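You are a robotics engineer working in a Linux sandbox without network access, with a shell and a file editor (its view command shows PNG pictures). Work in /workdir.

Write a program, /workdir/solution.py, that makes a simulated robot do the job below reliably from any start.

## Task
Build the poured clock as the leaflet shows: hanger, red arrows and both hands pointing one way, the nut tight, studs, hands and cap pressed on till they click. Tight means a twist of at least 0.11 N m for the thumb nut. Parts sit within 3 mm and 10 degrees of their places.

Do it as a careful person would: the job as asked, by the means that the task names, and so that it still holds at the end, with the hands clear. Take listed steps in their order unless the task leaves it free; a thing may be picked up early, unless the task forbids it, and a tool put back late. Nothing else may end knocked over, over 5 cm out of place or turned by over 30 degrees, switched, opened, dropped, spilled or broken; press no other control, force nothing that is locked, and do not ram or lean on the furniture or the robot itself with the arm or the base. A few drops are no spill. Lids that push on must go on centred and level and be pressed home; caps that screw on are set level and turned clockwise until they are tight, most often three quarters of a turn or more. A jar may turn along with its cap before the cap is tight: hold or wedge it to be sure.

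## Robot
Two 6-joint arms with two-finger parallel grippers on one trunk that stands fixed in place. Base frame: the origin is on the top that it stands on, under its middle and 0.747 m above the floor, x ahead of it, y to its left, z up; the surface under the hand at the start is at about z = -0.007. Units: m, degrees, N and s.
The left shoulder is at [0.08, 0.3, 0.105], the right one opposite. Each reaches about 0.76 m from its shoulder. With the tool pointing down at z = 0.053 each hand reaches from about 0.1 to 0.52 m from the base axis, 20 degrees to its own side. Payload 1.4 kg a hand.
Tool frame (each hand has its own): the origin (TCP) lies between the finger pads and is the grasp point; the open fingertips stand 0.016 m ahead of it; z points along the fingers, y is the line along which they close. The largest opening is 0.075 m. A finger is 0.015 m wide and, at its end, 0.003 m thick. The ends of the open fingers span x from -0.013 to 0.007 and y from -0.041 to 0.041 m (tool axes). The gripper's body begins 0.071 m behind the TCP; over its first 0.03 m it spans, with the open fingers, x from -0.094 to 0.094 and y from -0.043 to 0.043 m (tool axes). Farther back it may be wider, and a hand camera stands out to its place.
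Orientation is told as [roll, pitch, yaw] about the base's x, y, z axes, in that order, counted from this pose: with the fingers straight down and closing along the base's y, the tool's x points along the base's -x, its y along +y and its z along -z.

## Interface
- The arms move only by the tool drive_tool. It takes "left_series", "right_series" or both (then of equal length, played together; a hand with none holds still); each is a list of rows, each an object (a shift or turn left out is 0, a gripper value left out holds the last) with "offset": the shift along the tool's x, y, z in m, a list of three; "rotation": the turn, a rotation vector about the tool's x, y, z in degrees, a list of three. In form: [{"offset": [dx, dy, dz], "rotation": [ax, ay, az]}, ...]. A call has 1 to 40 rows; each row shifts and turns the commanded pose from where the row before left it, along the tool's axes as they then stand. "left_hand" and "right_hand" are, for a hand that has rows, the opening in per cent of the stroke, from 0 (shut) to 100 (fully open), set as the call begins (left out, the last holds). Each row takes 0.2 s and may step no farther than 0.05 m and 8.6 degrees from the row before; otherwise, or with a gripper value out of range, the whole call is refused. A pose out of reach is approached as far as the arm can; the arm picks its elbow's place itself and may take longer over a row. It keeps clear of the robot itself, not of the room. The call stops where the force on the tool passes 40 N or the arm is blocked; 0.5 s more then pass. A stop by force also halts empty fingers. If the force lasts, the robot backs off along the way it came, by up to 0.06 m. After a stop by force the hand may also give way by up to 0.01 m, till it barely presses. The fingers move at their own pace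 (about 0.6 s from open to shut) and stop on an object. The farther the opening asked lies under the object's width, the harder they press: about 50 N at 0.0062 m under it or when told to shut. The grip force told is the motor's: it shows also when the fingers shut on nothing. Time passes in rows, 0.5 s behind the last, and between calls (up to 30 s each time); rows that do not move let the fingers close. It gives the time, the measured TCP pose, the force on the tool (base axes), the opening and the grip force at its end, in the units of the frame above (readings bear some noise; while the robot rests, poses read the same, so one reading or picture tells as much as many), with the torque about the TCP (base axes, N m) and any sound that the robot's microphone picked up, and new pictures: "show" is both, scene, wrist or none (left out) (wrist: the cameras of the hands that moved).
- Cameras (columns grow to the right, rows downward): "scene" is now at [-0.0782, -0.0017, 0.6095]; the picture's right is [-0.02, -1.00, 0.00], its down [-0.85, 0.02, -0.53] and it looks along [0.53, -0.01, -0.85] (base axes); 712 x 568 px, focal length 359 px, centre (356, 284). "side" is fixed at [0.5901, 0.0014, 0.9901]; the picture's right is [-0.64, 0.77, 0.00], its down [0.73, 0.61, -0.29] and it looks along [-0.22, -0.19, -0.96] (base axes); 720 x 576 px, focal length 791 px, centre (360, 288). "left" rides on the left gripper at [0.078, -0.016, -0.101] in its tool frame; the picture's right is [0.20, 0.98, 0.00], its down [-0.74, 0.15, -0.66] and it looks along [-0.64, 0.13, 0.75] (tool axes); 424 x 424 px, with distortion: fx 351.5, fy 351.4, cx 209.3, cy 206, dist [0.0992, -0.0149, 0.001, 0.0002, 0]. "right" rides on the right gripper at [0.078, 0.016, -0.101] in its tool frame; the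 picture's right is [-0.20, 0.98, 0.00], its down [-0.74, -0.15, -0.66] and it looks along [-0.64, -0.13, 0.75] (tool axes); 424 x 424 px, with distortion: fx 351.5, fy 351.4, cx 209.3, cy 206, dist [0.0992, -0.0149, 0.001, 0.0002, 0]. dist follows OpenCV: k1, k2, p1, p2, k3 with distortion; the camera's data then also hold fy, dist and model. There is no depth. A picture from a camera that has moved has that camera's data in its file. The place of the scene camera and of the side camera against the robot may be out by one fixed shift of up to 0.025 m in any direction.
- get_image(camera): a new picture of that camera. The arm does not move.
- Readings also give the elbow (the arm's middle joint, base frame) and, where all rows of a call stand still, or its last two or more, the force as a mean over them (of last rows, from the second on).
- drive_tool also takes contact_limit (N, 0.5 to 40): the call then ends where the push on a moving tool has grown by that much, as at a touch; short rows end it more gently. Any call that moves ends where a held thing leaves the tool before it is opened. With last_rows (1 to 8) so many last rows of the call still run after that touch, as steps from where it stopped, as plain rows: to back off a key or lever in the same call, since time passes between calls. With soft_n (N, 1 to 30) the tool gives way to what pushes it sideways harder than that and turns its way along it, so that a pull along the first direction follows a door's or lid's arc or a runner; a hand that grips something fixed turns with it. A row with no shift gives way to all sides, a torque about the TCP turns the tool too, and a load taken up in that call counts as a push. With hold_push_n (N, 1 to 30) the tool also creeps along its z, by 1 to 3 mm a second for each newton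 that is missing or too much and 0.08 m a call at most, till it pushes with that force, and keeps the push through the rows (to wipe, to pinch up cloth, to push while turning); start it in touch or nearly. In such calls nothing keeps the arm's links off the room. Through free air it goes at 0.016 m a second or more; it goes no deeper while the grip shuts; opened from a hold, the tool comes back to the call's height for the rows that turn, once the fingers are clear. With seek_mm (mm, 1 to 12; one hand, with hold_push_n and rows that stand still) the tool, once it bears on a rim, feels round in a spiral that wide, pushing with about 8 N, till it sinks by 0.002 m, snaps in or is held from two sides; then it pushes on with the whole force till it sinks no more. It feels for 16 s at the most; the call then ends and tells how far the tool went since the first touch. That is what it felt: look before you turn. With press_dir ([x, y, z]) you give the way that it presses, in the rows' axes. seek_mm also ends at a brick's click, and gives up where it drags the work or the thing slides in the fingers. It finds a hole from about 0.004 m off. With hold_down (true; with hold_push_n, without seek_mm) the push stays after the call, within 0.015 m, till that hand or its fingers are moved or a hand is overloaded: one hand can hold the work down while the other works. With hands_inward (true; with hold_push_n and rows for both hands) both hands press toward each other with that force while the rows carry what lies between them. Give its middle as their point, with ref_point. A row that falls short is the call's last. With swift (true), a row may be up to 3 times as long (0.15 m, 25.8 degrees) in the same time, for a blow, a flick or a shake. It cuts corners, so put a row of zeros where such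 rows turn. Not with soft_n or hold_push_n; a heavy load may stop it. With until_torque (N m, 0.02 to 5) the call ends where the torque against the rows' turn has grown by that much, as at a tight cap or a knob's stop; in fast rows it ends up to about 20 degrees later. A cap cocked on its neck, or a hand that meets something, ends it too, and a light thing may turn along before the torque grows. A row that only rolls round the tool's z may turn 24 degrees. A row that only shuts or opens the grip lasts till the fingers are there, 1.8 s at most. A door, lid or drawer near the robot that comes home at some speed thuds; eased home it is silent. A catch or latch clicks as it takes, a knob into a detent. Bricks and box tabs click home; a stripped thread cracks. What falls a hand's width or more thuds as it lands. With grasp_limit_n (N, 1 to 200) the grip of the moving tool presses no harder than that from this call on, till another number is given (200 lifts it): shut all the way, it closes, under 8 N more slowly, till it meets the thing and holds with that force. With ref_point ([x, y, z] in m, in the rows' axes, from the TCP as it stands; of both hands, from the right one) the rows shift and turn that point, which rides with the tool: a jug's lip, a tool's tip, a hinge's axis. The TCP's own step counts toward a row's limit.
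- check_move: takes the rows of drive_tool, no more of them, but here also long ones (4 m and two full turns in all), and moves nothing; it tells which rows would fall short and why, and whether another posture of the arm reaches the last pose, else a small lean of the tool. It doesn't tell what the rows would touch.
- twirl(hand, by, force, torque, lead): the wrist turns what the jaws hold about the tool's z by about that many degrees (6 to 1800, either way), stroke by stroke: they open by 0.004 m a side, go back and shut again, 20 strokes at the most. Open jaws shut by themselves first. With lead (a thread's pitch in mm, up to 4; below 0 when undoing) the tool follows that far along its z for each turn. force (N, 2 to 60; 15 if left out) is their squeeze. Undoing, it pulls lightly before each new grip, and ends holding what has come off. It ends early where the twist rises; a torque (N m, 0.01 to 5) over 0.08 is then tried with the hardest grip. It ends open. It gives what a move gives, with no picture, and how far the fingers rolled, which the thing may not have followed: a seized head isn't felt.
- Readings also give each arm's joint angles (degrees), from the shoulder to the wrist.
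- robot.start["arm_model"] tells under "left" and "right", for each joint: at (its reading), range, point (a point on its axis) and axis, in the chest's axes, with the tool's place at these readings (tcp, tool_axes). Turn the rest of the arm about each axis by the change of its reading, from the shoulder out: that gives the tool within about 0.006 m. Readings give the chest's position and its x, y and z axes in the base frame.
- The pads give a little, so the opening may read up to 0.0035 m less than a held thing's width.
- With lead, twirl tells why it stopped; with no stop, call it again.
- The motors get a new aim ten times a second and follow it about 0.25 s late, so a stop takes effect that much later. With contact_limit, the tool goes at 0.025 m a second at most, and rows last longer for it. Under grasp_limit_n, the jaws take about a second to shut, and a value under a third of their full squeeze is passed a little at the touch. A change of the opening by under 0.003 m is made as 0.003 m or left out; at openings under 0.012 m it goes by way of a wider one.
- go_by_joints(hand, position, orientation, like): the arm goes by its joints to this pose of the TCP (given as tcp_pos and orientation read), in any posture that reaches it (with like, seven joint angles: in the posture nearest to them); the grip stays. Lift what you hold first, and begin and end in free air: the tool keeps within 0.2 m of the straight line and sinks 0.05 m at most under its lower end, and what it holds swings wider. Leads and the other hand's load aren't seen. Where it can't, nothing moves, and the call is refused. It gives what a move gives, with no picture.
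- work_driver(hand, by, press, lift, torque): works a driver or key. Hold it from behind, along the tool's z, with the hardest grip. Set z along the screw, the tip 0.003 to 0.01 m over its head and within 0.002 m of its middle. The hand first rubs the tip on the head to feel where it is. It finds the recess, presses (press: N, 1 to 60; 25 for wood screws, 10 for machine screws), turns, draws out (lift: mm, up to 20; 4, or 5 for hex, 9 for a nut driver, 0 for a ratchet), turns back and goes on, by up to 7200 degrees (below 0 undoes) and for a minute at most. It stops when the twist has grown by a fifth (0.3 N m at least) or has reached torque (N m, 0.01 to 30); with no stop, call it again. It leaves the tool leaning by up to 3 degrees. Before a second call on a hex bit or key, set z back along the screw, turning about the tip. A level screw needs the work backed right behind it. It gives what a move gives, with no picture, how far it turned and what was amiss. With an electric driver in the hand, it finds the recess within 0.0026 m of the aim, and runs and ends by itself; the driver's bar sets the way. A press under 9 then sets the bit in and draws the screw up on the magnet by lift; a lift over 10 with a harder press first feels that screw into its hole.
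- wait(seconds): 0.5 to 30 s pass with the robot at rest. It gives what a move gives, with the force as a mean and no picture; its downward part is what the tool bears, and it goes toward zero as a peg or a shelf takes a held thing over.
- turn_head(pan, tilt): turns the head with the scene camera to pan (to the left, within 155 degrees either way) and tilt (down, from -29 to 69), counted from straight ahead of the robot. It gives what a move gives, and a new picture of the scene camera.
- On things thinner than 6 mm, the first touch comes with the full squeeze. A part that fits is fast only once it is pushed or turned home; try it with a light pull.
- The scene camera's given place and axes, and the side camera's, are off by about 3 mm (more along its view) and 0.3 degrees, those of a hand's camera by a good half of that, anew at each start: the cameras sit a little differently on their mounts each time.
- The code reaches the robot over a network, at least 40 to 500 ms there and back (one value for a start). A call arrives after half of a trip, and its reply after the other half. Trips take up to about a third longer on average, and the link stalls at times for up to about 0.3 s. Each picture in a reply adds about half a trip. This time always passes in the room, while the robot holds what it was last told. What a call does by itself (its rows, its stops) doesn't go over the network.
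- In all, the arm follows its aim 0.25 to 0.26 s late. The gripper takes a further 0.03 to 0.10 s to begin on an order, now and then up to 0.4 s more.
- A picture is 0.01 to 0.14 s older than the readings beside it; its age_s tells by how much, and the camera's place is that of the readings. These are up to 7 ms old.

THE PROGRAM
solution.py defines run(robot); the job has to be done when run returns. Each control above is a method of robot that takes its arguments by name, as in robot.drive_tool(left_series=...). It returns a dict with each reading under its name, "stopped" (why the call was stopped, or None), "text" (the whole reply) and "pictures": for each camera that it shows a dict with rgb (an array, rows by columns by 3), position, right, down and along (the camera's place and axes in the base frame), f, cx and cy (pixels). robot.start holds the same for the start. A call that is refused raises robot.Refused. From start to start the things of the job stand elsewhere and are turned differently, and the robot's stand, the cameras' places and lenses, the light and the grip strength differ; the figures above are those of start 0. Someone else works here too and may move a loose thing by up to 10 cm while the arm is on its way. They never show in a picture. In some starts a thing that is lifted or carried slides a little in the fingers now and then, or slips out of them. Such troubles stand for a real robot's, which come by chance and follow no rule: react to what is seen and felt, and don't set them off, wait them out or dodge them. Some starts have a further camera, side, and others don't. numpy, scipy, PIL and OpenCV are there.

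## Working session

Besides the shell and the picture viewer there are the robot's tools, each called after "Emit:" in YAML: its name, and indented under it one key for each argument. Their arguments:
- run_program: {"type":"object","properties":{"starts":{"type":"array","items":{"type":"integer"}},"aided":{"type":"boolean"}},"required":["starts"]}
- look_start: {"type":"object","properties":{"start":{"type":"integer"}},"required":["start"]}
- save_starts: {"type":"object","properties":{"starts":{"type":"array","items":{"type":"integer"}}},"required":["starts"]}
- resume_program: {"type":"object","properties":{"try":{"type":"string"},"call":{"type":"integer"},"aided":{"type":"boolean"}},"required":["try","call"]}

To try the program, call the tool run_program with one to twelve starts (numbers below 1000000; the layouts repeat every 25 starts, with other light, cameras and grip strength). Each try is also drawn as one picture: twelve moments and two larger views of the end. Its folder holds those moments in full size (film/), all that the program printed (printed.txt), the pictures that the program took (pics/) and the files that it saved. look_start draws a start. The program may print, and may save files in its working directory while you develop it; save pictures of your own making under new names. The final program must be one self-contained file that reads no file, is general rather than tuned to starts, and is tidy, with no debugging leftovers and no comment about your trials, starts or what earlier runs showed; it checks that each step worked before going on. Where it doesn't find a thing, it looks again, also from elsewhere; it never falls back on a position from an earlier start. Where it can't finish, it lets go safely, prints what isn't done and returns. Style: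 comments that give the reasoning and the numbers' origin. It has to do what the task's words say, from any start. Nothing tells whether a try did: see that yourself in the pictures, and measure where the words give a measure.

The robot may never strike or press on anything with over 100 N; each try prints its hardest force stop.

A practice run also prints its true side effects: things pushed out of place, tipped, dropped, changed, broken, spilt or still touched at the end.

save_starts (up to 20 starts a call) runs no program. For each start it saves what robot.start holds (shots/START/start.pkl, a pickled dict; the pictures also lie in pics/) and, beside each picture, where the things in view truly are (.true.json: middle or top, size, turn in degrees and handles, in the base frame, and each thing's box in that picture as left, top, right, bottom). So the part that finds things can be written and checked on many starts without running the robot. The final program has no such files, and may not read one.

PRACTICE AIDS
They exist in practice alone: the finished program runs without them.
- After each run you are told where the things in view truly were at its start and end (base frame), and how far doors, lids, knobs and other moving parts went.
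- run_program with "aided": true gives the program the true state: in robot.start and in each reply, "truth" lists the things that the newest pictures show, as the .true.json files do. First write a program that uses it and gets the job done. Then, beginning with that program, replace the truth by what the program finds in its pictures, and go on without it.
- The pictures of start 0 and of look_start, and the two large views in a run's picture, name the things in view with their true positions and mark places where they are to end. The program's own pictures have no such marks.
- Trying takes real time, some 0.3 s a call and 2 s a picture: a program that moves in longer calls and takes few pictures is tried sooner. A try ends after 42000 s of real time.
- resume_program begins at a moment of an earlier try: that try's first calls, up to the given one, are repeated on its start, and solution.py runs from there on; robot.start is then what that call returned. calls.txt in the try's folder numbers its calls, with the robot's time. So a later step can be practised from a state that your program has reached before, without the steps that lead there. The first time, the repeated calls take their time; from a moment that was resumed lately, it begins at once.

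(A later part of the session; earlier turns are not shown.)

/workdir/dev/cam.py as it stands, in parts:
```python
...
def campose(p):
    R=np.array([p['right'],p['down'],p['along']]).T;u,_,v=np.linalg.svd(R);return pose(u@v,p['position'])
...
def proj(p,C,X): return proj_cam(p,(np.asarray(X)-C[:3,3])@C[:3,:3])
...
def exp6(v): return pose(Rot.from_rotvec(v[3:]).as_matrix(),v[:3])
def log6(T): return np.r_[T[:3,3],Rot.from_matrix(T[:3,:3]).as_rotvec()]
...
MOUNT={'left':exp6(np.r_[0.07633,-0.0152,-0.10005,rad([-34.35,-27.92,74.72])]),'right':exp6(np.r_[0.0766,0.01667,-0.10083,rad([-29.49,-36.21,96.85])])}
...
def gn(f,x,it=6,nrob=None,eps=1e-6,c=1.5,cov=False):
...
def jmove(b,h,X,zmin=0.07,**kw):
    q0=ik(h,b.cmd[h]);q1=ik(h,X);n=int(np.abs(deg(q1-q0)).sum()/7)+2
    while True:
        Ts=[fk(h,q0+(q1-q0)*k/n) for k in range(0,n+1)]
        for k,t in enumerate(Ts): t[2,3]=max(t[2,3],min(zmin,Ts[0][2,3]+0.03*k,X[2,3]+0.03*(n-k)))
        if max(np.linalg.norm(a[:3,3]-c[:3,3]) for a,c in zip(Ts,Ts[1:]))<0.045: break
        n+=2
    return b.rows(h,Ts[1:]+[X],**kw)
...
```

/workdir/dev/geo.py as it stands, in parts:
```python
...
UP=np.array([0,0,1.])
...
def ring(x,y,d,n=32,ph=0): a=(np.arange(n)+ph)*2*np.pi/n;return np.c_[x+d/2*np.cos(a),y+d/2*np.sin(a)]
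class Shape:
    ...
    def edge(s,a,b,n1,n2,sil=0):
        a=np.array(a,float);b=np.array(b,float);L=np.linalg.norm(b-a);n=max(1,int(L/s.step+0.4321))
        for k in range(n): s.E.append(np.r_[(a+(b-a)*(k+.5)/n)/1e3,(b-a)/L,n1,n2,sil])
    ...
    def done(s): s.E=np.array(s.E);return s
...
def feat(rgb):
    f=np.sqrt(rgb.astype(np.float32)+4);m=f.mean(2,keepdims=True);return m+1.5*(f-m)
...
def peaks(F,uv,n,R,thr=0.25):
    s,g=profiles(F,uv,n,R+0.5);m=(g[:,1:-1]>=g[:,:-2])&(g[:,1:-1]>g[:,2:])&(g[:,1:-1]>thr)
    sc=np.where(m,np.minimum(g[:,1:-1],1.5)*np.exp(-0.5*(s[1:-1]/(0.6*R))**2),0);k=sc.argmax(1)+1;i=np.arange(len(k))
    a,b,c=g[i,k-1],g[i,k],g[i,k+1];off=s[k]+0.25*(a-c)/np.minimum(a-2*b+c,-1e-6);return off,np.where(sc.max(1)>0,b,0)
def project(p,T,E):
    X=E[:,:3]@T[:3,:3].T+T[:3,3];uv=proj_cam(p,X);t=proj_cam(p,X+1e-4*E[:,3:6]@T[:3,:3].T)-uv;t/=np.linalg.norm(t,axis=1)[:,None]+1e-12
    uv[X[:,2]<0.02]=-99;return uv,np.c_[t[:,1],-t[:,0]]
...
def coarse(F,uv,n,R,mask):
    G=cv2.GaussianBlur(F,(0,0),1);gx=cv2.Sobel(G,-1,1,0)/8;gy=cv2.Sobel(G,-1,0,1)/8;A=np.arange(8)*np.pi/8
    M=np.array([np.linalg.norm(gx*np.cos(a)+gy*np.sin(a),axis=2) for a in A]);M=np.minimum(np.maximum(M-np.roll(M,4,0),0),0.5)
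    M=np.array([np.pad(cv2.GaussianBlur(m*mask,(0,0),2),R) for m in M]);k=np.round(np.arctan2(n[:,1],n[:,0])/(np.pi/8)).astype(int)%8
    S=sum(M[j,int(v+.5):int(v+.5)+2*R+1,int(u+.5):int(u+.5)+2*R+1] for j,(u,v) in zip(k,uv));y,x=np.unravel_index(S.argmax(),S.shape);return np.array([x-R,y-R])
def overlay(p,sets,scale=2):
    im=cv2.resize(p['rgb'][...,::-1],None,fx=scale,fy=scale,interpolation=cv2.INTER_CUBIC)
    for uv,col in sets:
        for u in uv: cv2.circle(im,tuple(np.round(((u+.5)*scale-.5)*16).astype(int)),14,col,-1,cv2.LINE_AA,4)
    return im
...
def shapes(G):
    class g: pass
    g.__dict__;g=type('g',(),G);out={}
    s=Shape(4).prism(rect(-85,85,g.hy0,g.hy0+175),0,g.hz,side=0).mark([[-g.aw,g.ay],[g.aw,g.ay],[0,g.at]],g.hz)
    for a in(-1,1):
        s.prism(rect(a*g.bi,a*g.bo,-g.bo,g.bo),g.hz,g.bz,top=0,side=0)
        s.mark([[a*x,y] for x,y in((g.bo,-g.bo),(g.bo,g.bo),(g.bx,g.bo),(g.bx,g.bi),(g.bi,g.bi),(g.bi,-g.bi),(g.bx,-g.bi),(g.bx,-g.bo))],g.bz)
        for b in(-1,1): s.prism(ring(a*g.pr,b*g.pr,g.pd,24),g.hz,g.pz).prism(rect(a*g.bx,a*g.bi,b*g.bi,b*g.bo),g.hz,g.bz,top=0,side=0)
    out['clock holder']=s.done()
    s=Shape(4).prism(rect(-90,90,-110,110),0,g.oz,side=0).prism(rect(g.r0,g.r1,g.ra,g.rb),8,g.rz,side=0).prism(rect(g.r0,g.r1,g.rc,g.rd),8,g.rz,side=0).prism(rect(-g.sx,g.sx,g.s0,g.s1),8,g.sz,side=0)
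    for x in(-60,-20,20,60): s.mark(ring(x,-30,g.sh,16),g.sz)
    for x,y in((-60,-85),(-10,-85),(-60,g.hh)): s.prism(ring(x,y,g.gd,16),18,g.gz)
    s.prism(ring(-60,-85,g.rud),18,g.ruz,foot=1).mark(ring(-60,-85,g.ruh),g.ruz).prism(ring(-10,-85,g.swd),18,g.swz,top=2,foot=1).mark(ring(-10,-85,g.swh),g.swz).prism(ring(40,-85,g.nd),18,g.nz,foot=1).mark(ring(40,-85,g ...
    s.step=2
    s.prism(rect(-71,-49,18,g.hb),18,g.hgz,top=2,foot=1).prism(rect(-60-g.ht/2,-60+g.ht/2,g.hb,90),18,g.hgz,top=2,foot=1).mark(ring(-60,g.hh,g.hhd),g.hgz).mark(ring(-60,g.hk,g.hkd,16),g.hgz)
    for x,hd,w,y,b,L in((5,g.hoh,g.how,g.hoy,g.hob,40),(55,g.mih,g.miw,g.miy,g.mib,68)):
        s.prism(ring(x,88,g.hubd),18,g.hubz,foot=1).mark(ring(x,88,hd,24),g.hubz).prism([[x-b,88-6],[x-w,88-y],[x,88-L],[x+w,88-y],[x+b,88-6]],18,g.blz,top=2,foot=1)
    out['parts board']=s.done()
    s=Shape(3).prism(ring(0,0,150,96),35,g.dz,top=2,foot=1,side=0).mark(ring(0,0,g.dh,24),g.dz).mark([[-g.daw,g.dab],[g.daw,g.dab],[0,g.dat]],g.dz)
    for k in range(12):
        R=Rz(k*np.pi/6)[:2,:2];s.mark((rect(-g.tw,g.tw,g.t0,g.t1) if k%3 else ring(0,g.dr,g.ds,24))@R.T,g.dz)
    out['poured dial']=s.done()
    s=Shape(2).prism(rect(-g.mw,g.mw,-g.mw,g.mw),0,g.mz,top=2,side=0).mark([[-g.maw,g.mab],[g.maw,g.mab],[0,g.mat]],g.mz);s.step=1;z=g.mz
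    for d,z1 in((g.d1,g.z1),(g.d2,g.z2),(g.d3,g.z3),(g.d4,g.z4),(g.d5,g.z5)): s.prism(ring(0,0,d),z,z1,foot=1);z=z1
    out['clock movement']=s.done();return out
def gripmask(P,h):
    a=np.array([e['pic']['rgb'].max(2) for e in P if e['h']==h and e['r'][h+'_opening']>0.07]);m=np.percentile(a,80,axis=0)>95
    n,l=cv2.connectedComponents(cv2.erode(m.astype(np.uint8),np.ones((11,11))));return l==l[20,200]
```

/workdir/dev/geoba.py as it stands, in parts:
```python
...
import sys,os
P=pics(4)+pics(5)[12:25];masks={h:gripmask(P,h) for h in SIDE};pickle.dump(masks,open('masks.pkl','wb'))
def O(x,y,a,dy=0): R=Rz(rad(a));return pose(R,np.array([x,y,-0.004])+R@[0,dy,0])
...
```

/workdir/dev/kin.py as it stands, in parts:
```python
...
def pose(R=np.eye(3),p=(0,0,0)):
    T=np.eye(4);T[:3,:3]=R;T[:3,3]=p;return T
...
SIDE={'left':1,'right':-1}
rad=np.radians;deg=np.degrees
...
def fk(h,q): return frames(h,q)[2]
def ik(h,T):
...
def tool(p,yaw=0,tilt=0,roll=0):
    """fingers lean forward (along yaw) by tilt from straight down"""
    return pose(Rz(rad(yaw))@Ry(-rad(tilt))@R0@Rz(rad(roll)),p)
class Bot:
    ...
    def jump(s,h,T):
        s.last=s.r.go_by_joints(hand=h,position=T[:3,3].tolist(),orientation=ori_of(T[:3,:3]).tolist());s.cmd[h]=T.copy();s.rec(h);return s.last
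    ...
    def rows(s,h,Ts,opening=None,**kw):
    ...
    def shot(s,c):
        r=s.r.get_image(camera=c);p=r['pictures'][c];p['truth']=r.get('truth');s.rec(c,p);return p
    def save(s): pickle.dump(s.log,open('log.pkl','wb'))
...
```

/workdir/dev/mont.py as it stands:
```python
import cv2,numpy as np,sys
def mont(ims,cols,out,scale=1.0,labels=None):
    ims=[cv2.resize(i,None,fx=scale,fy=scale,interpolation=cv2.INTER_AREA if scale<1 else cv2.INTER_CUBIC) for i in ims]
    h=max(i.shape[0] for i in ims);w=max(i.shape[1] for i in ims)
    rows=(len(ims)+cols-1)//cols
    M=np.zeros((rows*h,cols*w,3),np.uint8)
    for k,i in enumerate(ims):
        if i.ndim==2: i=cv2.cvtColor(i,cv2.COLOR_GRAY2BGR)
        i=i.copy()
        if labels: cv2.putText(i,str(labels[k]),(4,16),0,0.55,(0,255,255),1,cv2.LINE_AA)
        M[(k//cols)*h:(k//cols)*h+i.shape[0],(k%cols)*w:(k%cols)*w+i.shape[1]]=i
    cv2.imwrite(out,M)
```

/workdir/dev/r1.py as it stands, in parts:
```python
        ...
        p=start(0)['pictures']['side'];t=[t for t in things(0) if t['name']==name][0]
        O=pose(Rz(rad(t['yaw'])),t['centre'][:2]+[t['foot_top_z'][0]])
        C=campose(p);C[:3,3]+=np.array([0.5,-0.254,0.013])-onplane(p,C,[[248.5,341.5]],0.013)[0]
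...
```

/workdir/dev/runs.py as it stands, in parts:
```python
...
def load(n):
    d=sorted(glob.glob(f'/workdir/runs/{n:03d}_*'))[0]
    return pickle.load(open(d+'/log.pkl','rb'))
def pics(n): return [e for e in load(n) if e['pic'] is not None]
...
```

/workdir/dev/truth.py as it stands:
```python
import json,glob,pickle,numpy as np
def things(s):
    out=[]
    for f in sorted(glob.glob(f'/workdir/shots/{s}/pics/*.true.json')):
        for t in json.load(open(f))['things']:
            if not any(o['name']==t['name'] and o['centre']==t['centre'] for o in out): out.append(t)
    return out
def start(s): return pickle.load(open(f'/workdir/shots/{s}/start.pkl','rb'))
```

View /workdir/v/a.png

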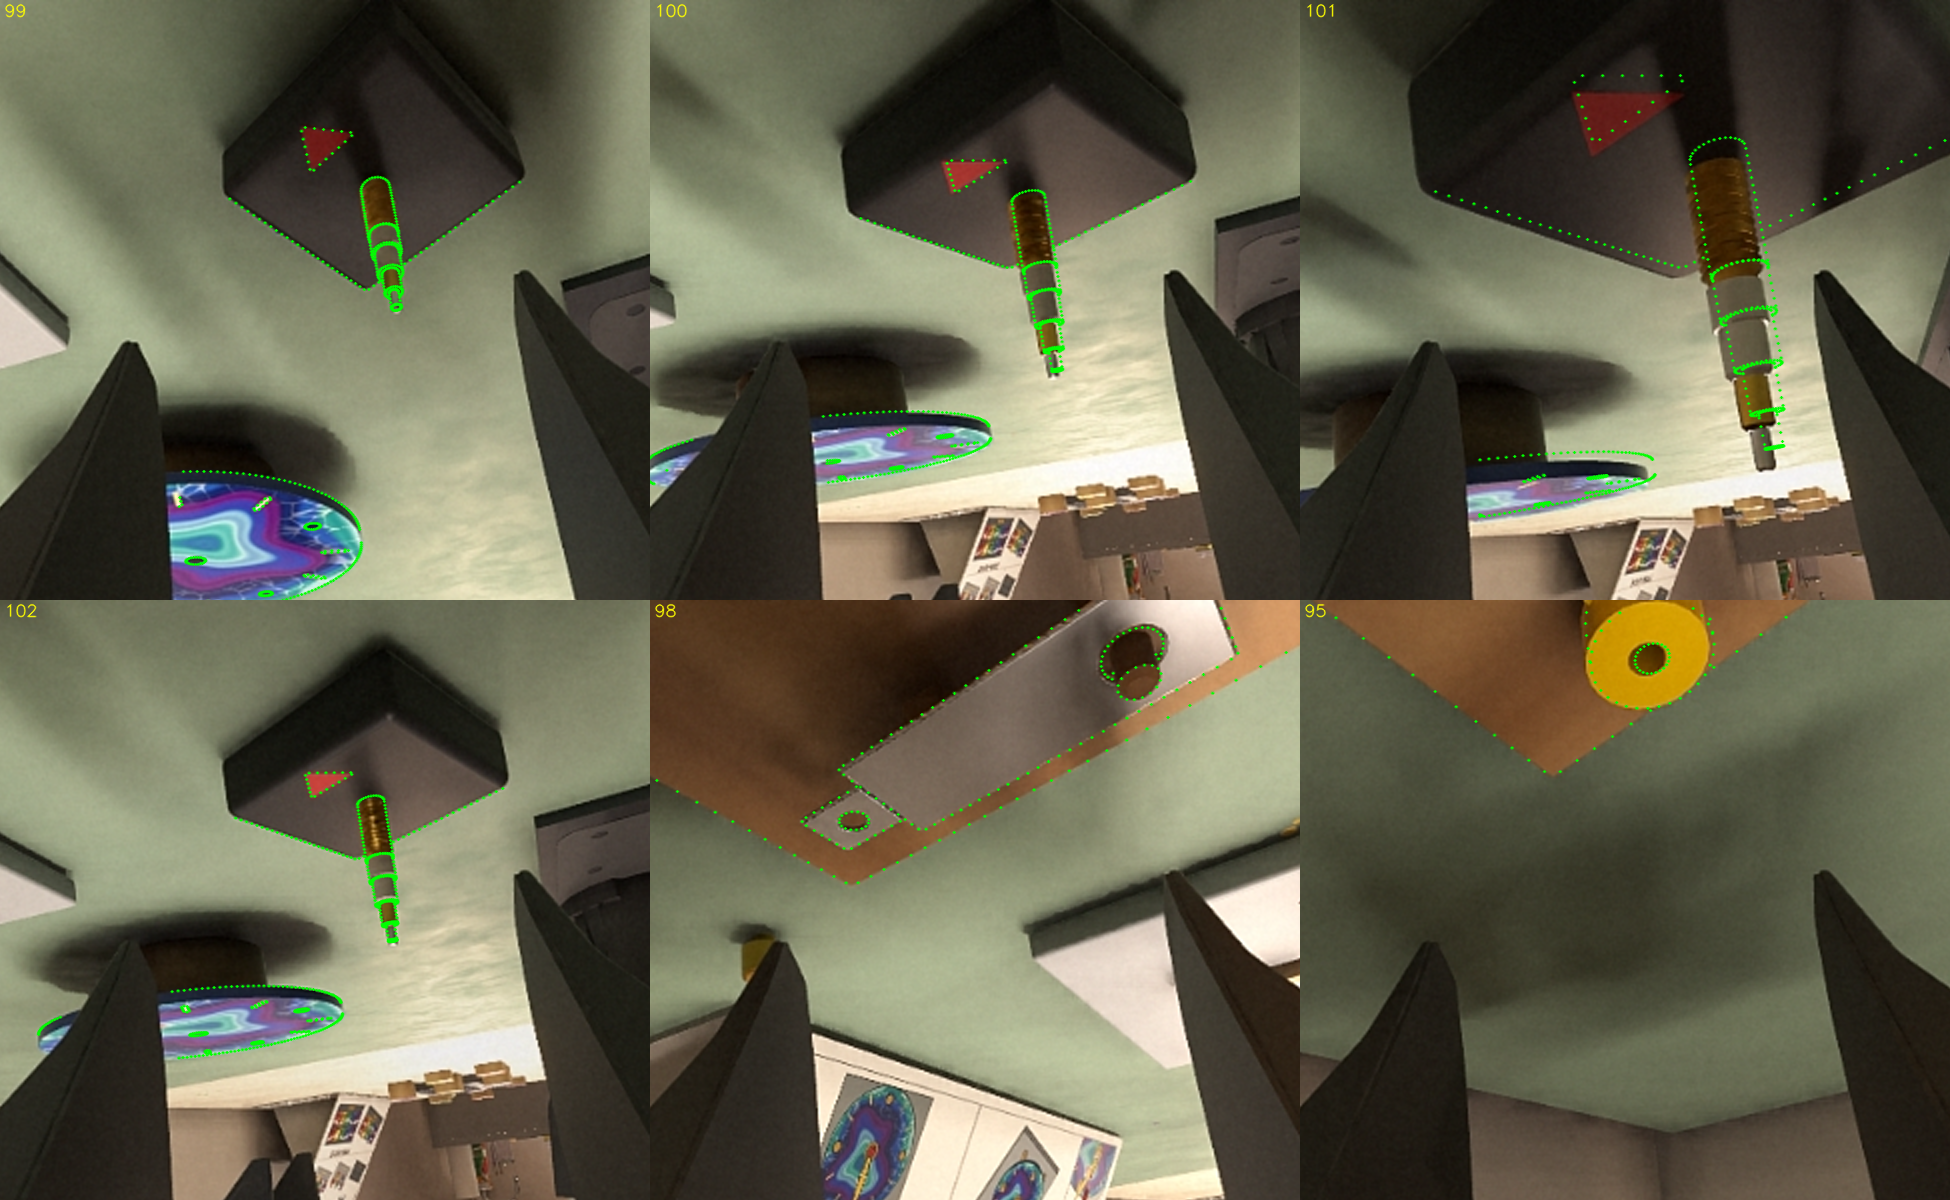

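```bash
cd /workdir/dev; cat > fing.py <<'EOF'
from geo import *;from runs import *;from truth import *
from scipy.ndimage import shift
out=[]
for h in SIDE:
    ims=[start(s)['pictures'][h]['rgb'] for s in range(40)]
    tips={'left':[(108,137),(304,173)],'right':[(117,167),(311,133)]}[h]
    def g(im): f=cv2.GaussianBlur(np.log(im.astype(np.float32).mean(2)+10),(0,0),1);return np.dstack([np.tanh(3*cv2.Sobel(f,-1,1,0)),np.tanh(3*cv2.Sobel(f,-1,0,1))])
    Gs=[g(i) for i in ims];D=[]
    for u,v in tips:
        t=Gs[0][v-8:v+50,u-20:u+20]
        for it in range(3):
            d=[]
            for G in Gs:
                S=cv2.matchTemplate(G[v-28:v+70,u-40:u+40],t,cv2.TM_CCORR);S=cv2.resize(S,None,fx=10,fy=10,interpolation=cv2.INTER_CUBIC);y,x=np.unravel_index(S.argmax(),S.shape);d.append([(x+.5)/10-20.5,(y+.5)/10-20.5])
            d=np.array(d);d-=np.mean(d,0)*(it==2);t=np.median([shift(G,(-b,-a,0),order=1)[v-8:v+50,u-20:u+20] for G,(a,b) in zip(Gs,d)],0)
        D.append(d)
    print(h,D[0].std(0),D[1].std(0),(D[1]-D[0]).std(0),abs(D[0]).max(0))
    A=[]
    for im,a,b in zip(ims,*D):
        M,_=cv2.estimateAffinePartial2D(np.float32(tips)+np.float32([a,b]),(np.float32(tips)+.5)*4-.5);A.append(cv2.warpAffine(im,M,(1696,1696),flags=cv2.INTER_CUBIC))
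    m=np.mean(A,0,dtype=np.float32);m=(255*np.clip(m/170,0,1)**0.6).astype(np.uint8)[...,::-1];cv2.imwrite(f'../v/fing_{h}.png',m);out.append(m[450:1600])
mont(out,2,'../v/a.png',0.58)
P=pics(5);f=lambda i:(255*(i/255)**0.5).astype(np.uint8)
mont([f(bgr(P[26]))[40:240,100:300],f(bgr(P[27]))[40:240,110:310]],2,'../v/b.png',4)
EOF
python3 fing.py
```

```text
left [3.16 3.66] [2.79 5.19] [3.55 4.05] [7.31 8.5 ]
right [3.38 3.49] [3.03 3.24] [2.89 2.82] [ 9.09 10.03]
```

View /workdir/v/a.png

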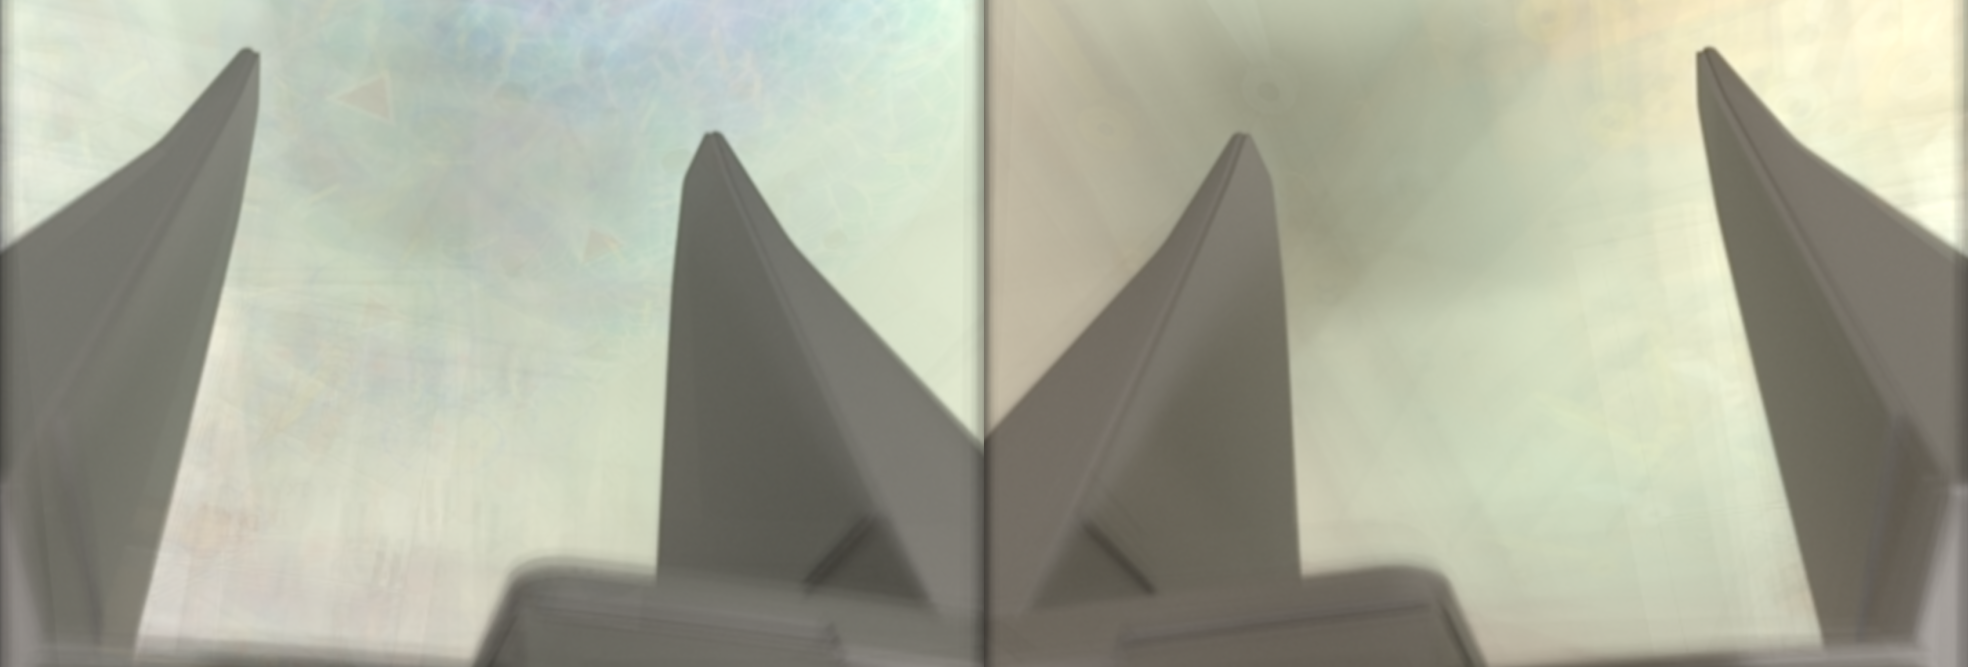

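View /workdir/v/b.png

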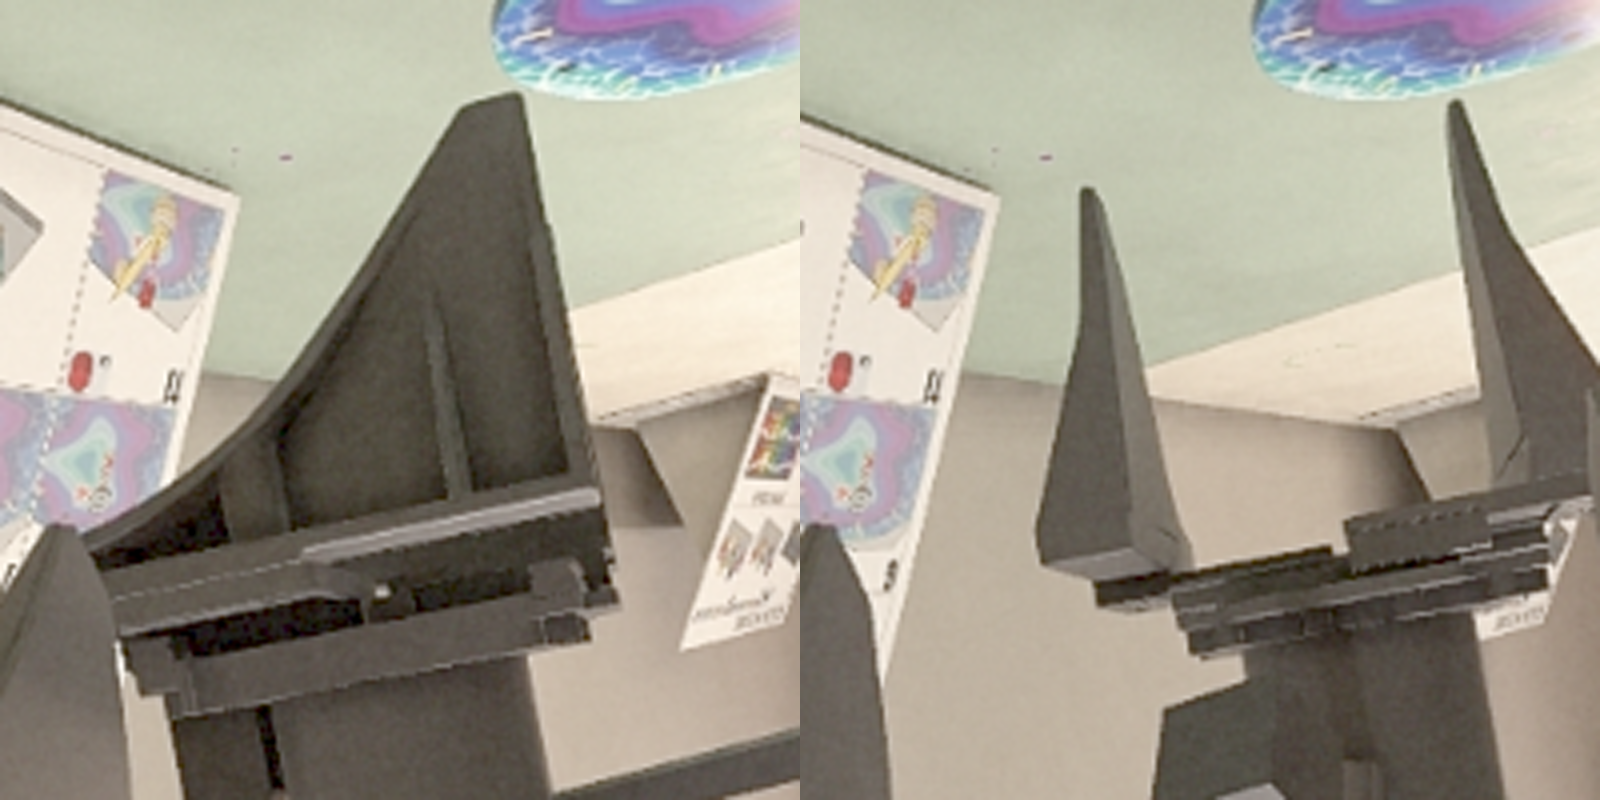

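```bash
cd /workdir/dev; cat > fingba.py <<'EOF'
from geo import *;from runs import *;from truth import *
p0=start(0)['pictures']['left']
def px(X,Y): return [X/2.32-.375,(Y/.58+450)/4-.375]
def tri(a,b,y=None):
    f=lambda x:np.r_[proj(p0,MOUNT['left'],np.array([[x[0],-37.5-x[1],x[2]],[x[0],37.5+x[1],x[2]]])/1e3).ravel()-np.r_[px(*a),px(*b)],[] if y is None else [(x[1]-y)*100]]
    return gn(f,[0,0,0])[0]
print(tri((259,54),(705,135),0),tri((258,105),(684,183),0),tri((243,48),(722,133),2.5),tri((160,147),(792,243),7))
G=dict(ax=6.5,bx=-7.,cx=-17.5,dx=-41.,t0=2.5,ox=6.5,kz=-14.,ky=7.,ey=18.,ex=6.5)
def fingers(G,op):
    g=type('g',(),G);s=Shape(1.5)
    for sg in(-1,1):
        for line in ([(g.ax-1,0,16),(g.bx+1,0,16)],[(g.bx,0,16),(g.cx,0,-4),(g.dx,0,-45)],[(g.ox,g.t0,15),(g.ox,g.ky,g.kz),(g.ex,g.ey,-45)],[(g.ax,0.5,15.7),(g.ax,1.3,15.7),(g.ax,2.1,15.7)]):
            L=[(x,sg*(op*500+y),z) for x,y,z in line]
            for a,b in zip(L,L[1:]): s.edge(a,b,UP,UP)
    return s.done().E
D=[(h,start(s)['pictures'][h],start(s)[h+'_opening']) for s in range(40) for h in SIDE];F=[feat(d[1]['rgb']) for d in D]
X=np.zeros((len(D),6));pr=np.array([.002]*3+[.01]*3);keys=list(G);full=np.ones((424,424),bool)
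def pj(i,x,E): return project(D[i][1],inv(MOUNT[D[i][0]]@exp6(x)),E)
for it,R in enumerate((8,8,6,5,4,3,2,6,5,4,3,2,2,2,2)):
    E=fingers(G,.075);Es=[fingers({**G,k:G[k]+1e-4},.075) for k in keys];H=np.eye(len(keys));b=np.zeros(len(keys));back=[];q=[]
    for i in range(len(D)):
        if it in(0,7):
            uv,n=pj(i,0*X[i],E);m=((uv>5)&(uv<418)).all(1);d=coarse(F[i],uv[m],n[m],20,full);X[i]=np.r_[-d/351*.12,0,0,0,0]
        uv,n=pj(i,X[i],E);off,g=peaks(F[i],uv,n,R);m=(g>0)&((uv>5)&(uv<418)).all(1);f=lambda x,E:((pj(i,x,E)[0]-uv)*n).sum(1)[m]-off[m]
        r=f(X[i],E);Jc=np.array([(f(X[i]+e*1e-6,E)-r)/1e-6 for e in np.eye(6)]).T;Jg=np.array([(f(X[i],e)-r)/1e-4 for e in Es]).T
        w=np.minimum(g[m],1)/(1+(r/(R/5))**2)/(R/4)**2;A=Jc.T@(Jc*w[:,None])+np.diag(pr**-2);B=Jc.T@(Jg*w[:,None]);a=Jc.T@(w*r)+X[i]/pr**2;Ai=inv(A)
        H+=Jg.T@(Jg*w[:,None])-B.T@Ai@B;b+=Jg.T@(w*r)-B.T@Ai@a;back.append((Ai,B,a));q.append(np.mean(abs(r)<.5))
    x=-np.linalg.solve(H,b)
    for i,(Ai,B,a) in enumerate(back): X[i]-=Ai@(a+B@x)
    for k,d in zip(keys,x): G[k]+=d
print(np.sort(q)[::8],{k:round(float(v),2) for k,v in G.items()});sc=np.array([1e3]*3+[57.3]*3)
for k in(0,1): print(X[k::2].mean(0)*sc,X[k::2].std(0)*sc)
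print(X[14]*sc,X[15]*sc,np.sqrt(np.diag(back[14][0]))*sc)
mont([overlay(D[i][1],[(pj(i,X[i],fingers(G,.075))[0],(0,255,0))])[200:800] for i in(14,15)],2,'../v/a.png')
EOF
OMP_NUM_THREADS=1 python3 fingba.py
```

```text
[ 4.44 -0.   15.  ] [-5.43 -0.   14.66] [ 5.29  2.5  14.81] [  5.15   7.   -12.03]
[0.64 0.82 0.84 0.85 0.86 0.87 0.87 0.88 0.89 0.9 ] {'ax': 5.93, 'bx': -5.2, 'cx': -21.64, 'dx': -48.14, 't0': 1.03, 'ox': 8.21, 'kz': -14.28, 'ky': 6.0, 'ey': 14.41, 'ex': 11.76}
[ 0.77  0.73 -0.77  0.69 -0.38 -0.49] [0.86 0.97 2.18 0.15 0.12 0.11]
[-2.08  0.71  0.01  0.66  0.37  0.45] [0.93 0.76 1.85 0.14 0.12 0.1 ]
[ 1.68  2.65 -2.53  0.82 -0.4  -0.33] [-2.57  0.16 -2.61  0.56  0.3   0.49] [0.34 0.17 0.09 0.08 0.13 0.06]
```

View /workdir/v/a.png

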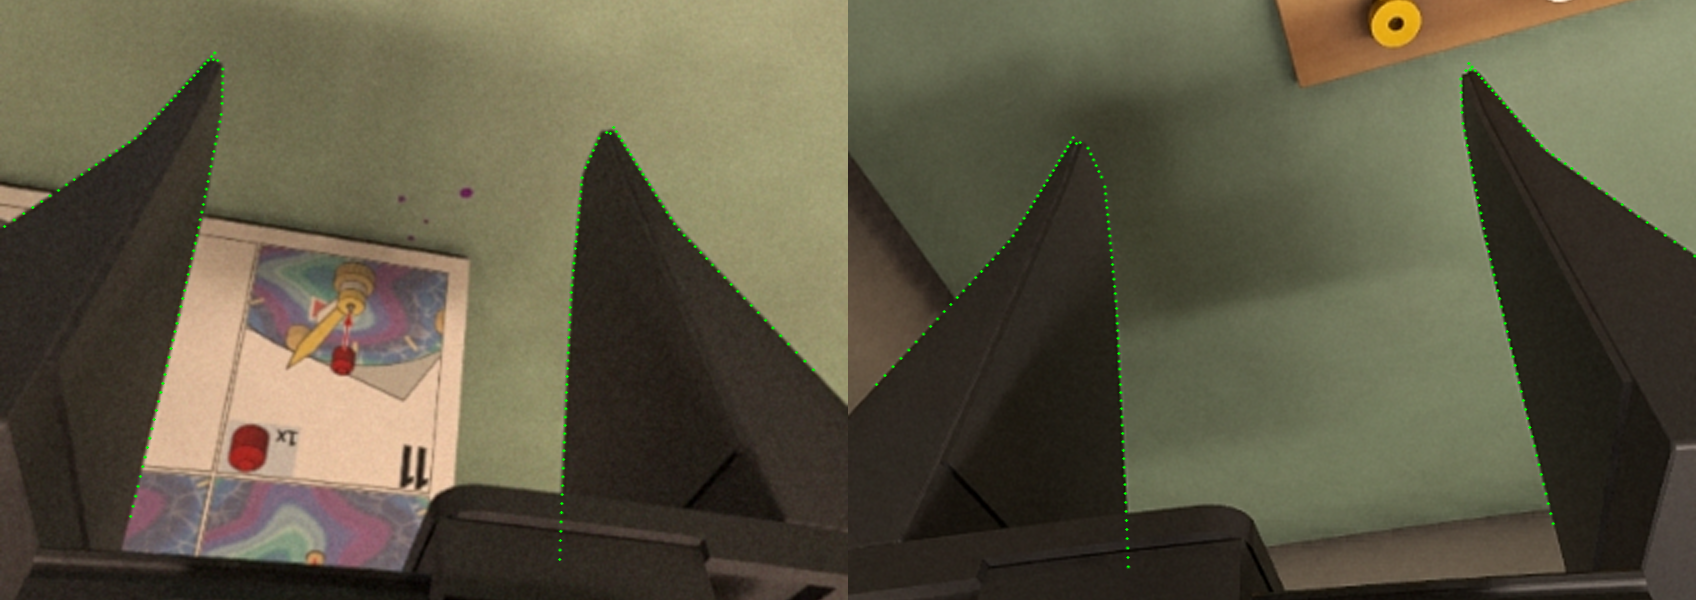

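```bash
cd /workdir/dev; cat > fingba2.py <<'EOF'
from geo import *;from runs import *;from truth import *
np.set_printoptions(precision=4);print(MOUNT['left'][:3,:3].T,MOUNT['right'][:3,:3].T);np.set_printoptions(precision=2)
M0={h:pose(MOUNT[h][:3,:3],[.078,-.016*SIDE[h],-.101]) for h in SIDE}
G=dict(ax=6.,az=15.,bx=-4.5,cx=-17.5,dx=-41.,t0=2.5,kx=6.,kz=-13.,ky=7.,ey=18.,ex=6.,y0=0.,y1=0.,y2=0.,ox=6.,mx=-28.)
def fingers(G,op):
    g=type('g',(),G);s=Shape(1.5)
    for sg in(-1,1):
        for line in ([(g.ax-1,g.y0,g.az),(g.bx+1,g.y0,g.az)],[(g.bx,g.y0,g.az),(g.cx,g.y1,-4),(g.mx,(g.y1+g.y2)/2,-22),(g.dx,g.y2,-38)],[(g.ox,g.t0,13),(g.kx,g.ky,g.kz),(g.ex,g.ey,-45)],[(g.ax,0.4,g.az),(g.ax,1.,g.az),(g.ax,1.6,g.az),(g.ax,2.2,g.az)]):
            L=[(x,sg*(op*500+y),z) for x,y,z in line]
            for a,b in zip(L,L[1:]): s.edge(a,b,UP,UP)
    return s.done().E
D=[[(h,start(s)['pictures'][h],start(s)[h+'_opening'])] for s in range(40) for h in SIDE]
for e in pics(5)[:12]:
    h=e['h'];o=e['r'][h+'_opening']
    if o>0.01: D[14+(h=='right')]+=[(h,e['pic'],o)]*3
F=[[feat(d[1]['rgb']) for d in g] for g in D]
X=np.zeros((len(D),6));pr=np.array([.001,.001,.002]+[.002]*3);keys=list(G);full=np.ones((424,424),bool);ops=set(d[2] for g in D for d in g)
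def pj(d,x,E): return project(d[1],inv(M0[d[0]]@exp6(x)),E[d[2]])
for it,R in enumerate((8,8,6,5,4,3,2,6,5,4,3,2,2,2,2)):
    E={o:fingers(G,o) for o in ops};Es=[{o:fingers({**G,k:G[k]+1e-4},o) for o in ops} for k in keys];H=np.eye(len(keys));b=np.zeros(len(keys));back=[];q=[]
    for i in range(len(D)):
        if it in(0,7):
            uv,n=pj(D[i][0],0*X[i],E);m=((uv>5)&(uv<418)).all(1);d=coarse(F[i][0],uv[m],n[m],20,full);X[i]=np.r_[-d/351*.12,0,0,0,0]
        M=[]
        for d,ff in zip(D[i],F[i]):
            uv,n=pj(d,X[i],E);off,g=peaks(ff,uv,n,R);M.append((d,uv,n,off,(g>0)&((uv>5)&(uv<418)).all(1),g))
        f=lambda x,E:np.concatenate([((pj(d,x,E)[0]-uv)*n).sum(1)[m]-off[m] for d,uv,n,off,m,g in M]);g=np.concatenate([m[5][m[4]] for m in M])
        r=f(X[i],E);Jc=np.array([(f(X[i]+e*1e-6,E)-r)/1e-6 for e in np.eye(6)]).T;Jg=np.array([(f(X[i],e)-r)/1e-4 for e in Es]).T
        w=np.minimum(g,1)/(1+(r/(R/5))**2)/(R/3)**2;A=Jc.T@(Jc*w[:,None])+np.diag(pr**-2);B=Jc.T@(Jg*w[:,None]);a=Jc.T@(w*r)+X[i]/pr**2;Ai=inv(A)
        H+=Jg.T@(Jg*w[:,None])-B.T@Ai@B;b+=Jg.T@(w*r)-B.T@Ai@a;back.append((Ai,B,a));q.append(np.mean(abs(r)<.3))
    x=-np.linalg.solve(H,b)
    for i,(Ai,B,a) in enumerate(back): X[i]-=Ai@(a+B@x)
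    for k,d in zip(keys,x): G[k]+=d
print(np.sort(q)[::8],q[14:16],{k:round(float(v),2) for k,v in G.items()});sc=np.array([1e3]*3+[57.3]*3)
for k in(0,1): print(X[k::2].mean(0)*sc,X[k::2].std(0)*sc)
print(X[14]*sc,X[15]*sc,[log6(inv(MOUNT[h])@M0[h]@exp6(X[14+k]))*sc for k,h in enumerate(SIDE)])
EOF
OMP_NUM_THREADS=1 python3 fingba2.py
```

```text
[[ 0.2028  0.9792 -0.0006]
 [-0.7389  0.1527 -0.6563]
 [-0.6426  0.1335  0.7545]] [[-0.2032  0.9791 -0.0003]
 [-0.7388 -0.1535 -0.6562]
 [-0.6426 -0.1331  0.7546]]
[0.67 0.81 0.87 0.89 0.9  0.92 0.92 0.94 0.94 0.95] [np.float64(0.8824497859729997), np.float64(0.814470627281779)] {'ax': 7.01, 'az': 13.81, 'bx': -4.23, 'cx': -20.4, 'dx': -51.55, 't0': 2.92, 'kx': 7.1, 'kz': -13.2, 'ky': 7.52, 'ey': 20.71, 'ex': 7.19, 'y0': -0.02, 'y1': 0.29, 'y2': 2.5, 'ox': 6.97, 'mx': -36.37}
[ 0.25  0.29 -1.1   0.    0.02 -0.  ] [0.92 1.1  2.26 0.07 0.05 0.08]
[-0.18  0.34 -1.25 -0.03 -0.02 -0.04] [0.95 0.89 1.86 0.07 0.04 0.08]
[ 1.6   2.48 -2.99  0.2  -0.19  0.15] [-0.63 -0.55 -3.98 -0.27 -0.1   0.02] [array([ 1.16,  1.74, -4.89,  0.2 , -0.19,  0.15]), array([-1.57, -1.37, -4.92, -0.27, -0.1 ,  0.02])]
```

```bash
cd /workdir; df -h . | tail -1; du -sh runs/*
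cd dev; cat > colors.py <<'EOF'
from geo import *;from runs import *;from truth import *
from collections import defaultdict
def ch(c): c=np.array(c,float)+6;return np.c_[np.log(c[:,0]/c[:,1]),np.log(c[:,2]/c[:,1]),np.log(c.mean(1))]
S=defaultdict(list)
for s in range(40):
    p=start(s)['pictures']['scene'];C=campose(p);T=things(s);z=T[0]['foot_top_z'][0];im=p['rgb']
    def at(X):
        uv=proj(p,C,X).round().astype(int);m=(uv>=0).all(1)&(uv<[712,568]).all(1);return ch(im[uv[m,1],uv[m,0]])
    rng=np.random.default_rng(0);t=np.median(at(np.c_[rng.uniform(.08,.2,300),rng.uniform(-.15,.15,300),np.zeros(300)]),0);S['cast'].append(t[None])
    S['table'].append(at(np.c_[rng.uniform(.1,.5,600),rng.uniform(-.2,.3,600),np.zeros(600)])-t);S['table'][-1]=S['table'][-1][abs(S['table'][-1][:,:2]).max(1)<.13]
    for o in T:
        r={'clock holder':.06,'parts board':.06,'poured dial':.04,'clock movement':.012,'leaflet':.06}.get(o['name'])
        if r: S[o['name']].append(at(np.array(o['centre'])+rng.uniform(-r,r,(200,3))*[1,1,0])-t)
def rep():
  for k,v in S.items(): print(k.ljust(15),*np.percentile(np.vstack(v),[2,20,50,80,98],axis=0).T)
rep();S.clear()
P=pics(4)+pics(5)[12:25];G,C,obj=pickle.load(open('geo.pkl','rb'));masks=pickle.load(open('masks.pkl','rb'))
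for h in SIDE:
  for i,e in enumerate(P[:90]):
    if e['h']!=h: continue
    p=e['pic'];a=ch(p['rgb'][masks[h]][::7]);g=a[(a[:,0]<0.03)&(a[:,1]<-0.08)&(a[:,0]>-.3)]
    t=np.median(g,0);S['wcast'+h].append(t[None])
    def at(k,O,X):
        X=np.array(X)/1e3@O[:3,:3].T+O[:3,3];uv=proj(p,C[i],X).round().astype(int);m=(uv>=0).all(1)&(uv<424).all(1);uv=uv[m];uv=uv[masks[h][uv[:,1],uv[:,0]]];S[k].append(ch(p['rgb'][uv[:,1],uv[:,0]])-t)
    B=obj['B'][1];at('wood',B,[(x,y,8) for x in range(-80,80,10) for y in(-55,0,105)]);at('nut',B,np.c_[ring(40,-85,16),[26]*32]);at('washer',B,np.c_[ring(-10,-85,15),[20]*32]);at('rubber',B,np.c_[ring(-60,-85,18),[21]*32]);at('minute',B,np.c_[ring(55,88,10),[24]*32]);at('hour',B,np.c_[ring(5,88,10),[24]*32])
    at('stud',np.eye(4),[(177+3,-104-1,5),(191+3,-219-1,5),(474+3,-99-1,5),(248+3,-332-1,5)]);at('cap',np.eye(4),[(147,-147,3)])
    if i>=20: at('plate',obj['H2'][1],[(x,65,12) for x in range(-80,80,10)]);at('arrow',obj['H2'][1],[(0,86,12)]);at('post',obj['H2'][1],[(46,46,33),(-46,46,33)])
    at('darrow',obj['D'][1],[(0,38,40)])
rep()
EOF
python3 colors.py
```

```text
/dev/vda        252G  1.8G   80G   3% /
7.0M	runs/003_start7
76M	runs/004_start7
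27M	runs/005_start7
cast            [-0.17 -0.1  -0.08 -0.07 -0.04] [-0.22 -0.2  -0.17 -0.13 -0.08] [4.77 4.89 4.97 5.12 5.27]
table           [-0.04 -0.02 -0.01  0.    0.11] [-0.06 -0.03 -0.01  0.    0.13] [-0.69 -0.18 -0.06  0.01  0.17]
clock holder    [0.08 0.1  0.11 0.17 0.32] [-0.22  0.05  0.13  0.14  0.15] [-0.71  0.03  0.12  0.18  0.25]
clock movement  [0.09 0.12 0.13 0.21 0.69] [-0.67  0.05  0.12  0.14  0.17] [-1.44 -0.95 -0.71 -0.5   0.09]
poured dial     [-1.25 -0.41 -0.14  0.51  1.07] [0.09 0.21 0.66 1.08 1.36] [-1.09 -0.61 -0.4   0.03  0.29]
parts board     [0.18 0.37 0.4  0.44 0.81] [-1.24 -0.32 -0.27 -0.22  0.04] [-1.72 -0.62 -0.38 -0.26 -0.1 ]
leaflet         [0.   0.12 0.13 0.15 0.33] [-0.34  0.06  0.08  0.12  0.34] [-1.53 -0.36  0.07  0.27  0.36]
wcastleft       [0.01 0.02 0.02 0.02 0.02] [-0.29 -0.28 -0.28 -0.27 -0.27] [4.7  4.81 4.89 4.96 5.04]
wood            [0.26 0.36 0.41 0.44 0.48] [-0.37 -0.28 -0.23 -0.15  0.01] [-0.76 -0.33 -0.16 -0.02  0.45]
nut             [0.16 0.34 0.4  0.44 0.49] [-1.16 -0.93 -0.82 -0.52 -0.22] [-0.95 -0.62 -0.32  0.03  0.47]
washer          [0.03 0.11 0.15 0.28 0.41] [-0.24 -0.02  0.14  0.18  0.24] [-0.76 -0.46  0.15  0.55  0.74]
rubber          [0.11 0.14 0.16 0.27 0.44] [-0.19  0.04  0.14  0.16  0.19] [-1.18 -0.97 -0.77 -0.59 -0.44]
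minute          [0.29 0.33 0.35 0.38 0.42] [-2.67 -2.22 -1.83 -1.38 -0.57] [-0.37 -0.21 -0.04  0.1   0.18]
hour            [0.06 0.12 0.15 0.16 0.19] [0.09 0.1  0.12 0.13 0.14] [0.2  0.38 0.46 0.61 0.67]
stud            [0.16 0.25 0.31 0.4  0.45] [-1.68 -1.17 -0.89 -0.59 -0.11] [-1.06 -0.76 -0.58 -0.34  0.37]
cap             [0.69 1.09 1.14 1.25 1.33] [-0.19 -0.12 -0.08 -0.    0.07] [-0.88 -0.8  -0.7  -0.56 -0.5 ]
plate           [0.1  0.11 0.12 0.14 0.33] [-0.19  0.14  0.16  0.17  0.19] [-0.3   0.01  0.26  0.41  0.57]
arrow           [1.22 1.3  1.44 1.5  1.65] [0.01 0.11 0.14 0.15 0.18] [-0.8  -0.52 -0.28 -0.11 -0.01]
post            [0.19 0.26 0.3  0.32 0.36] [-0.26 -0.21 -0.17 -0.13 -0.06] [-0.2   0.1   0.3   0.42  0.54]
darrow          [0.35 0.86 1.69 2.08 2.84] [-0.24 -0.01  0.07  0.15  0.21] [-1.06 -0.71 -0.38 -0.08  0.39]
wcastright      [-0.04 -0.04 -0.04 -0.03 -0.03] [-0.25 -0.24 -0.23 -0.22 -0.21] [4.52 4.7  4.8  4.88 5.06]
```

```bash
cd /workdir
cat > solution.py <<'EOF'
import sys;sys.path.insert(0,'/workdir/dev')
from cam import *
def run(robot):
    b=Bot(robot);T={t['name']:t for t in robot.start['truth']};h='left'
    b.jump(h,b.cmd[h]);c=np.array(T['poured dial']['centre'])
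    az=deg(np.arctan2(c[1]-.3,c[0]-.06))
    X=tool(c+[0,0,0.06],az+20);jmove(b,h,X);b.shot(h);q=ik(h,X)
    def go(Q,tag):
        r=b.rows(h,[fk(h,q+rad(d)) for d in Q],show='wrist');b.log[-1]['pic']=r['pictures'][h];b.log[-1]['tag']=tag
    tri=lambda k:0.1*(abs((k+30)%40-20)-10)
    for k in range(56): go([np.array([tri(k+7*j) for j in range(6)])*[1,1,1,2,2,2]],'tri')
    for k in range(3): robot.wait(seconds=3);b.shot(h);b.log[-1]['tag']='wait'
    rng=np.random.default_rng(0);z=np.zeros(6)
    for k in range(6):
        go([rng.normal(0,1.5,6)],'away');b.shot(h);b.log[-1]['tag']='again';go([z],'back')
        A=np.array([.5,.5,.5,.8,.8,.8]);m=1+k%2
        go([A*(-1)**i*(1-i/8) for i in range(9) for _ in range(m)],'dither%d'%m)
    b.save()
EOF
```

```text
(no output)
```

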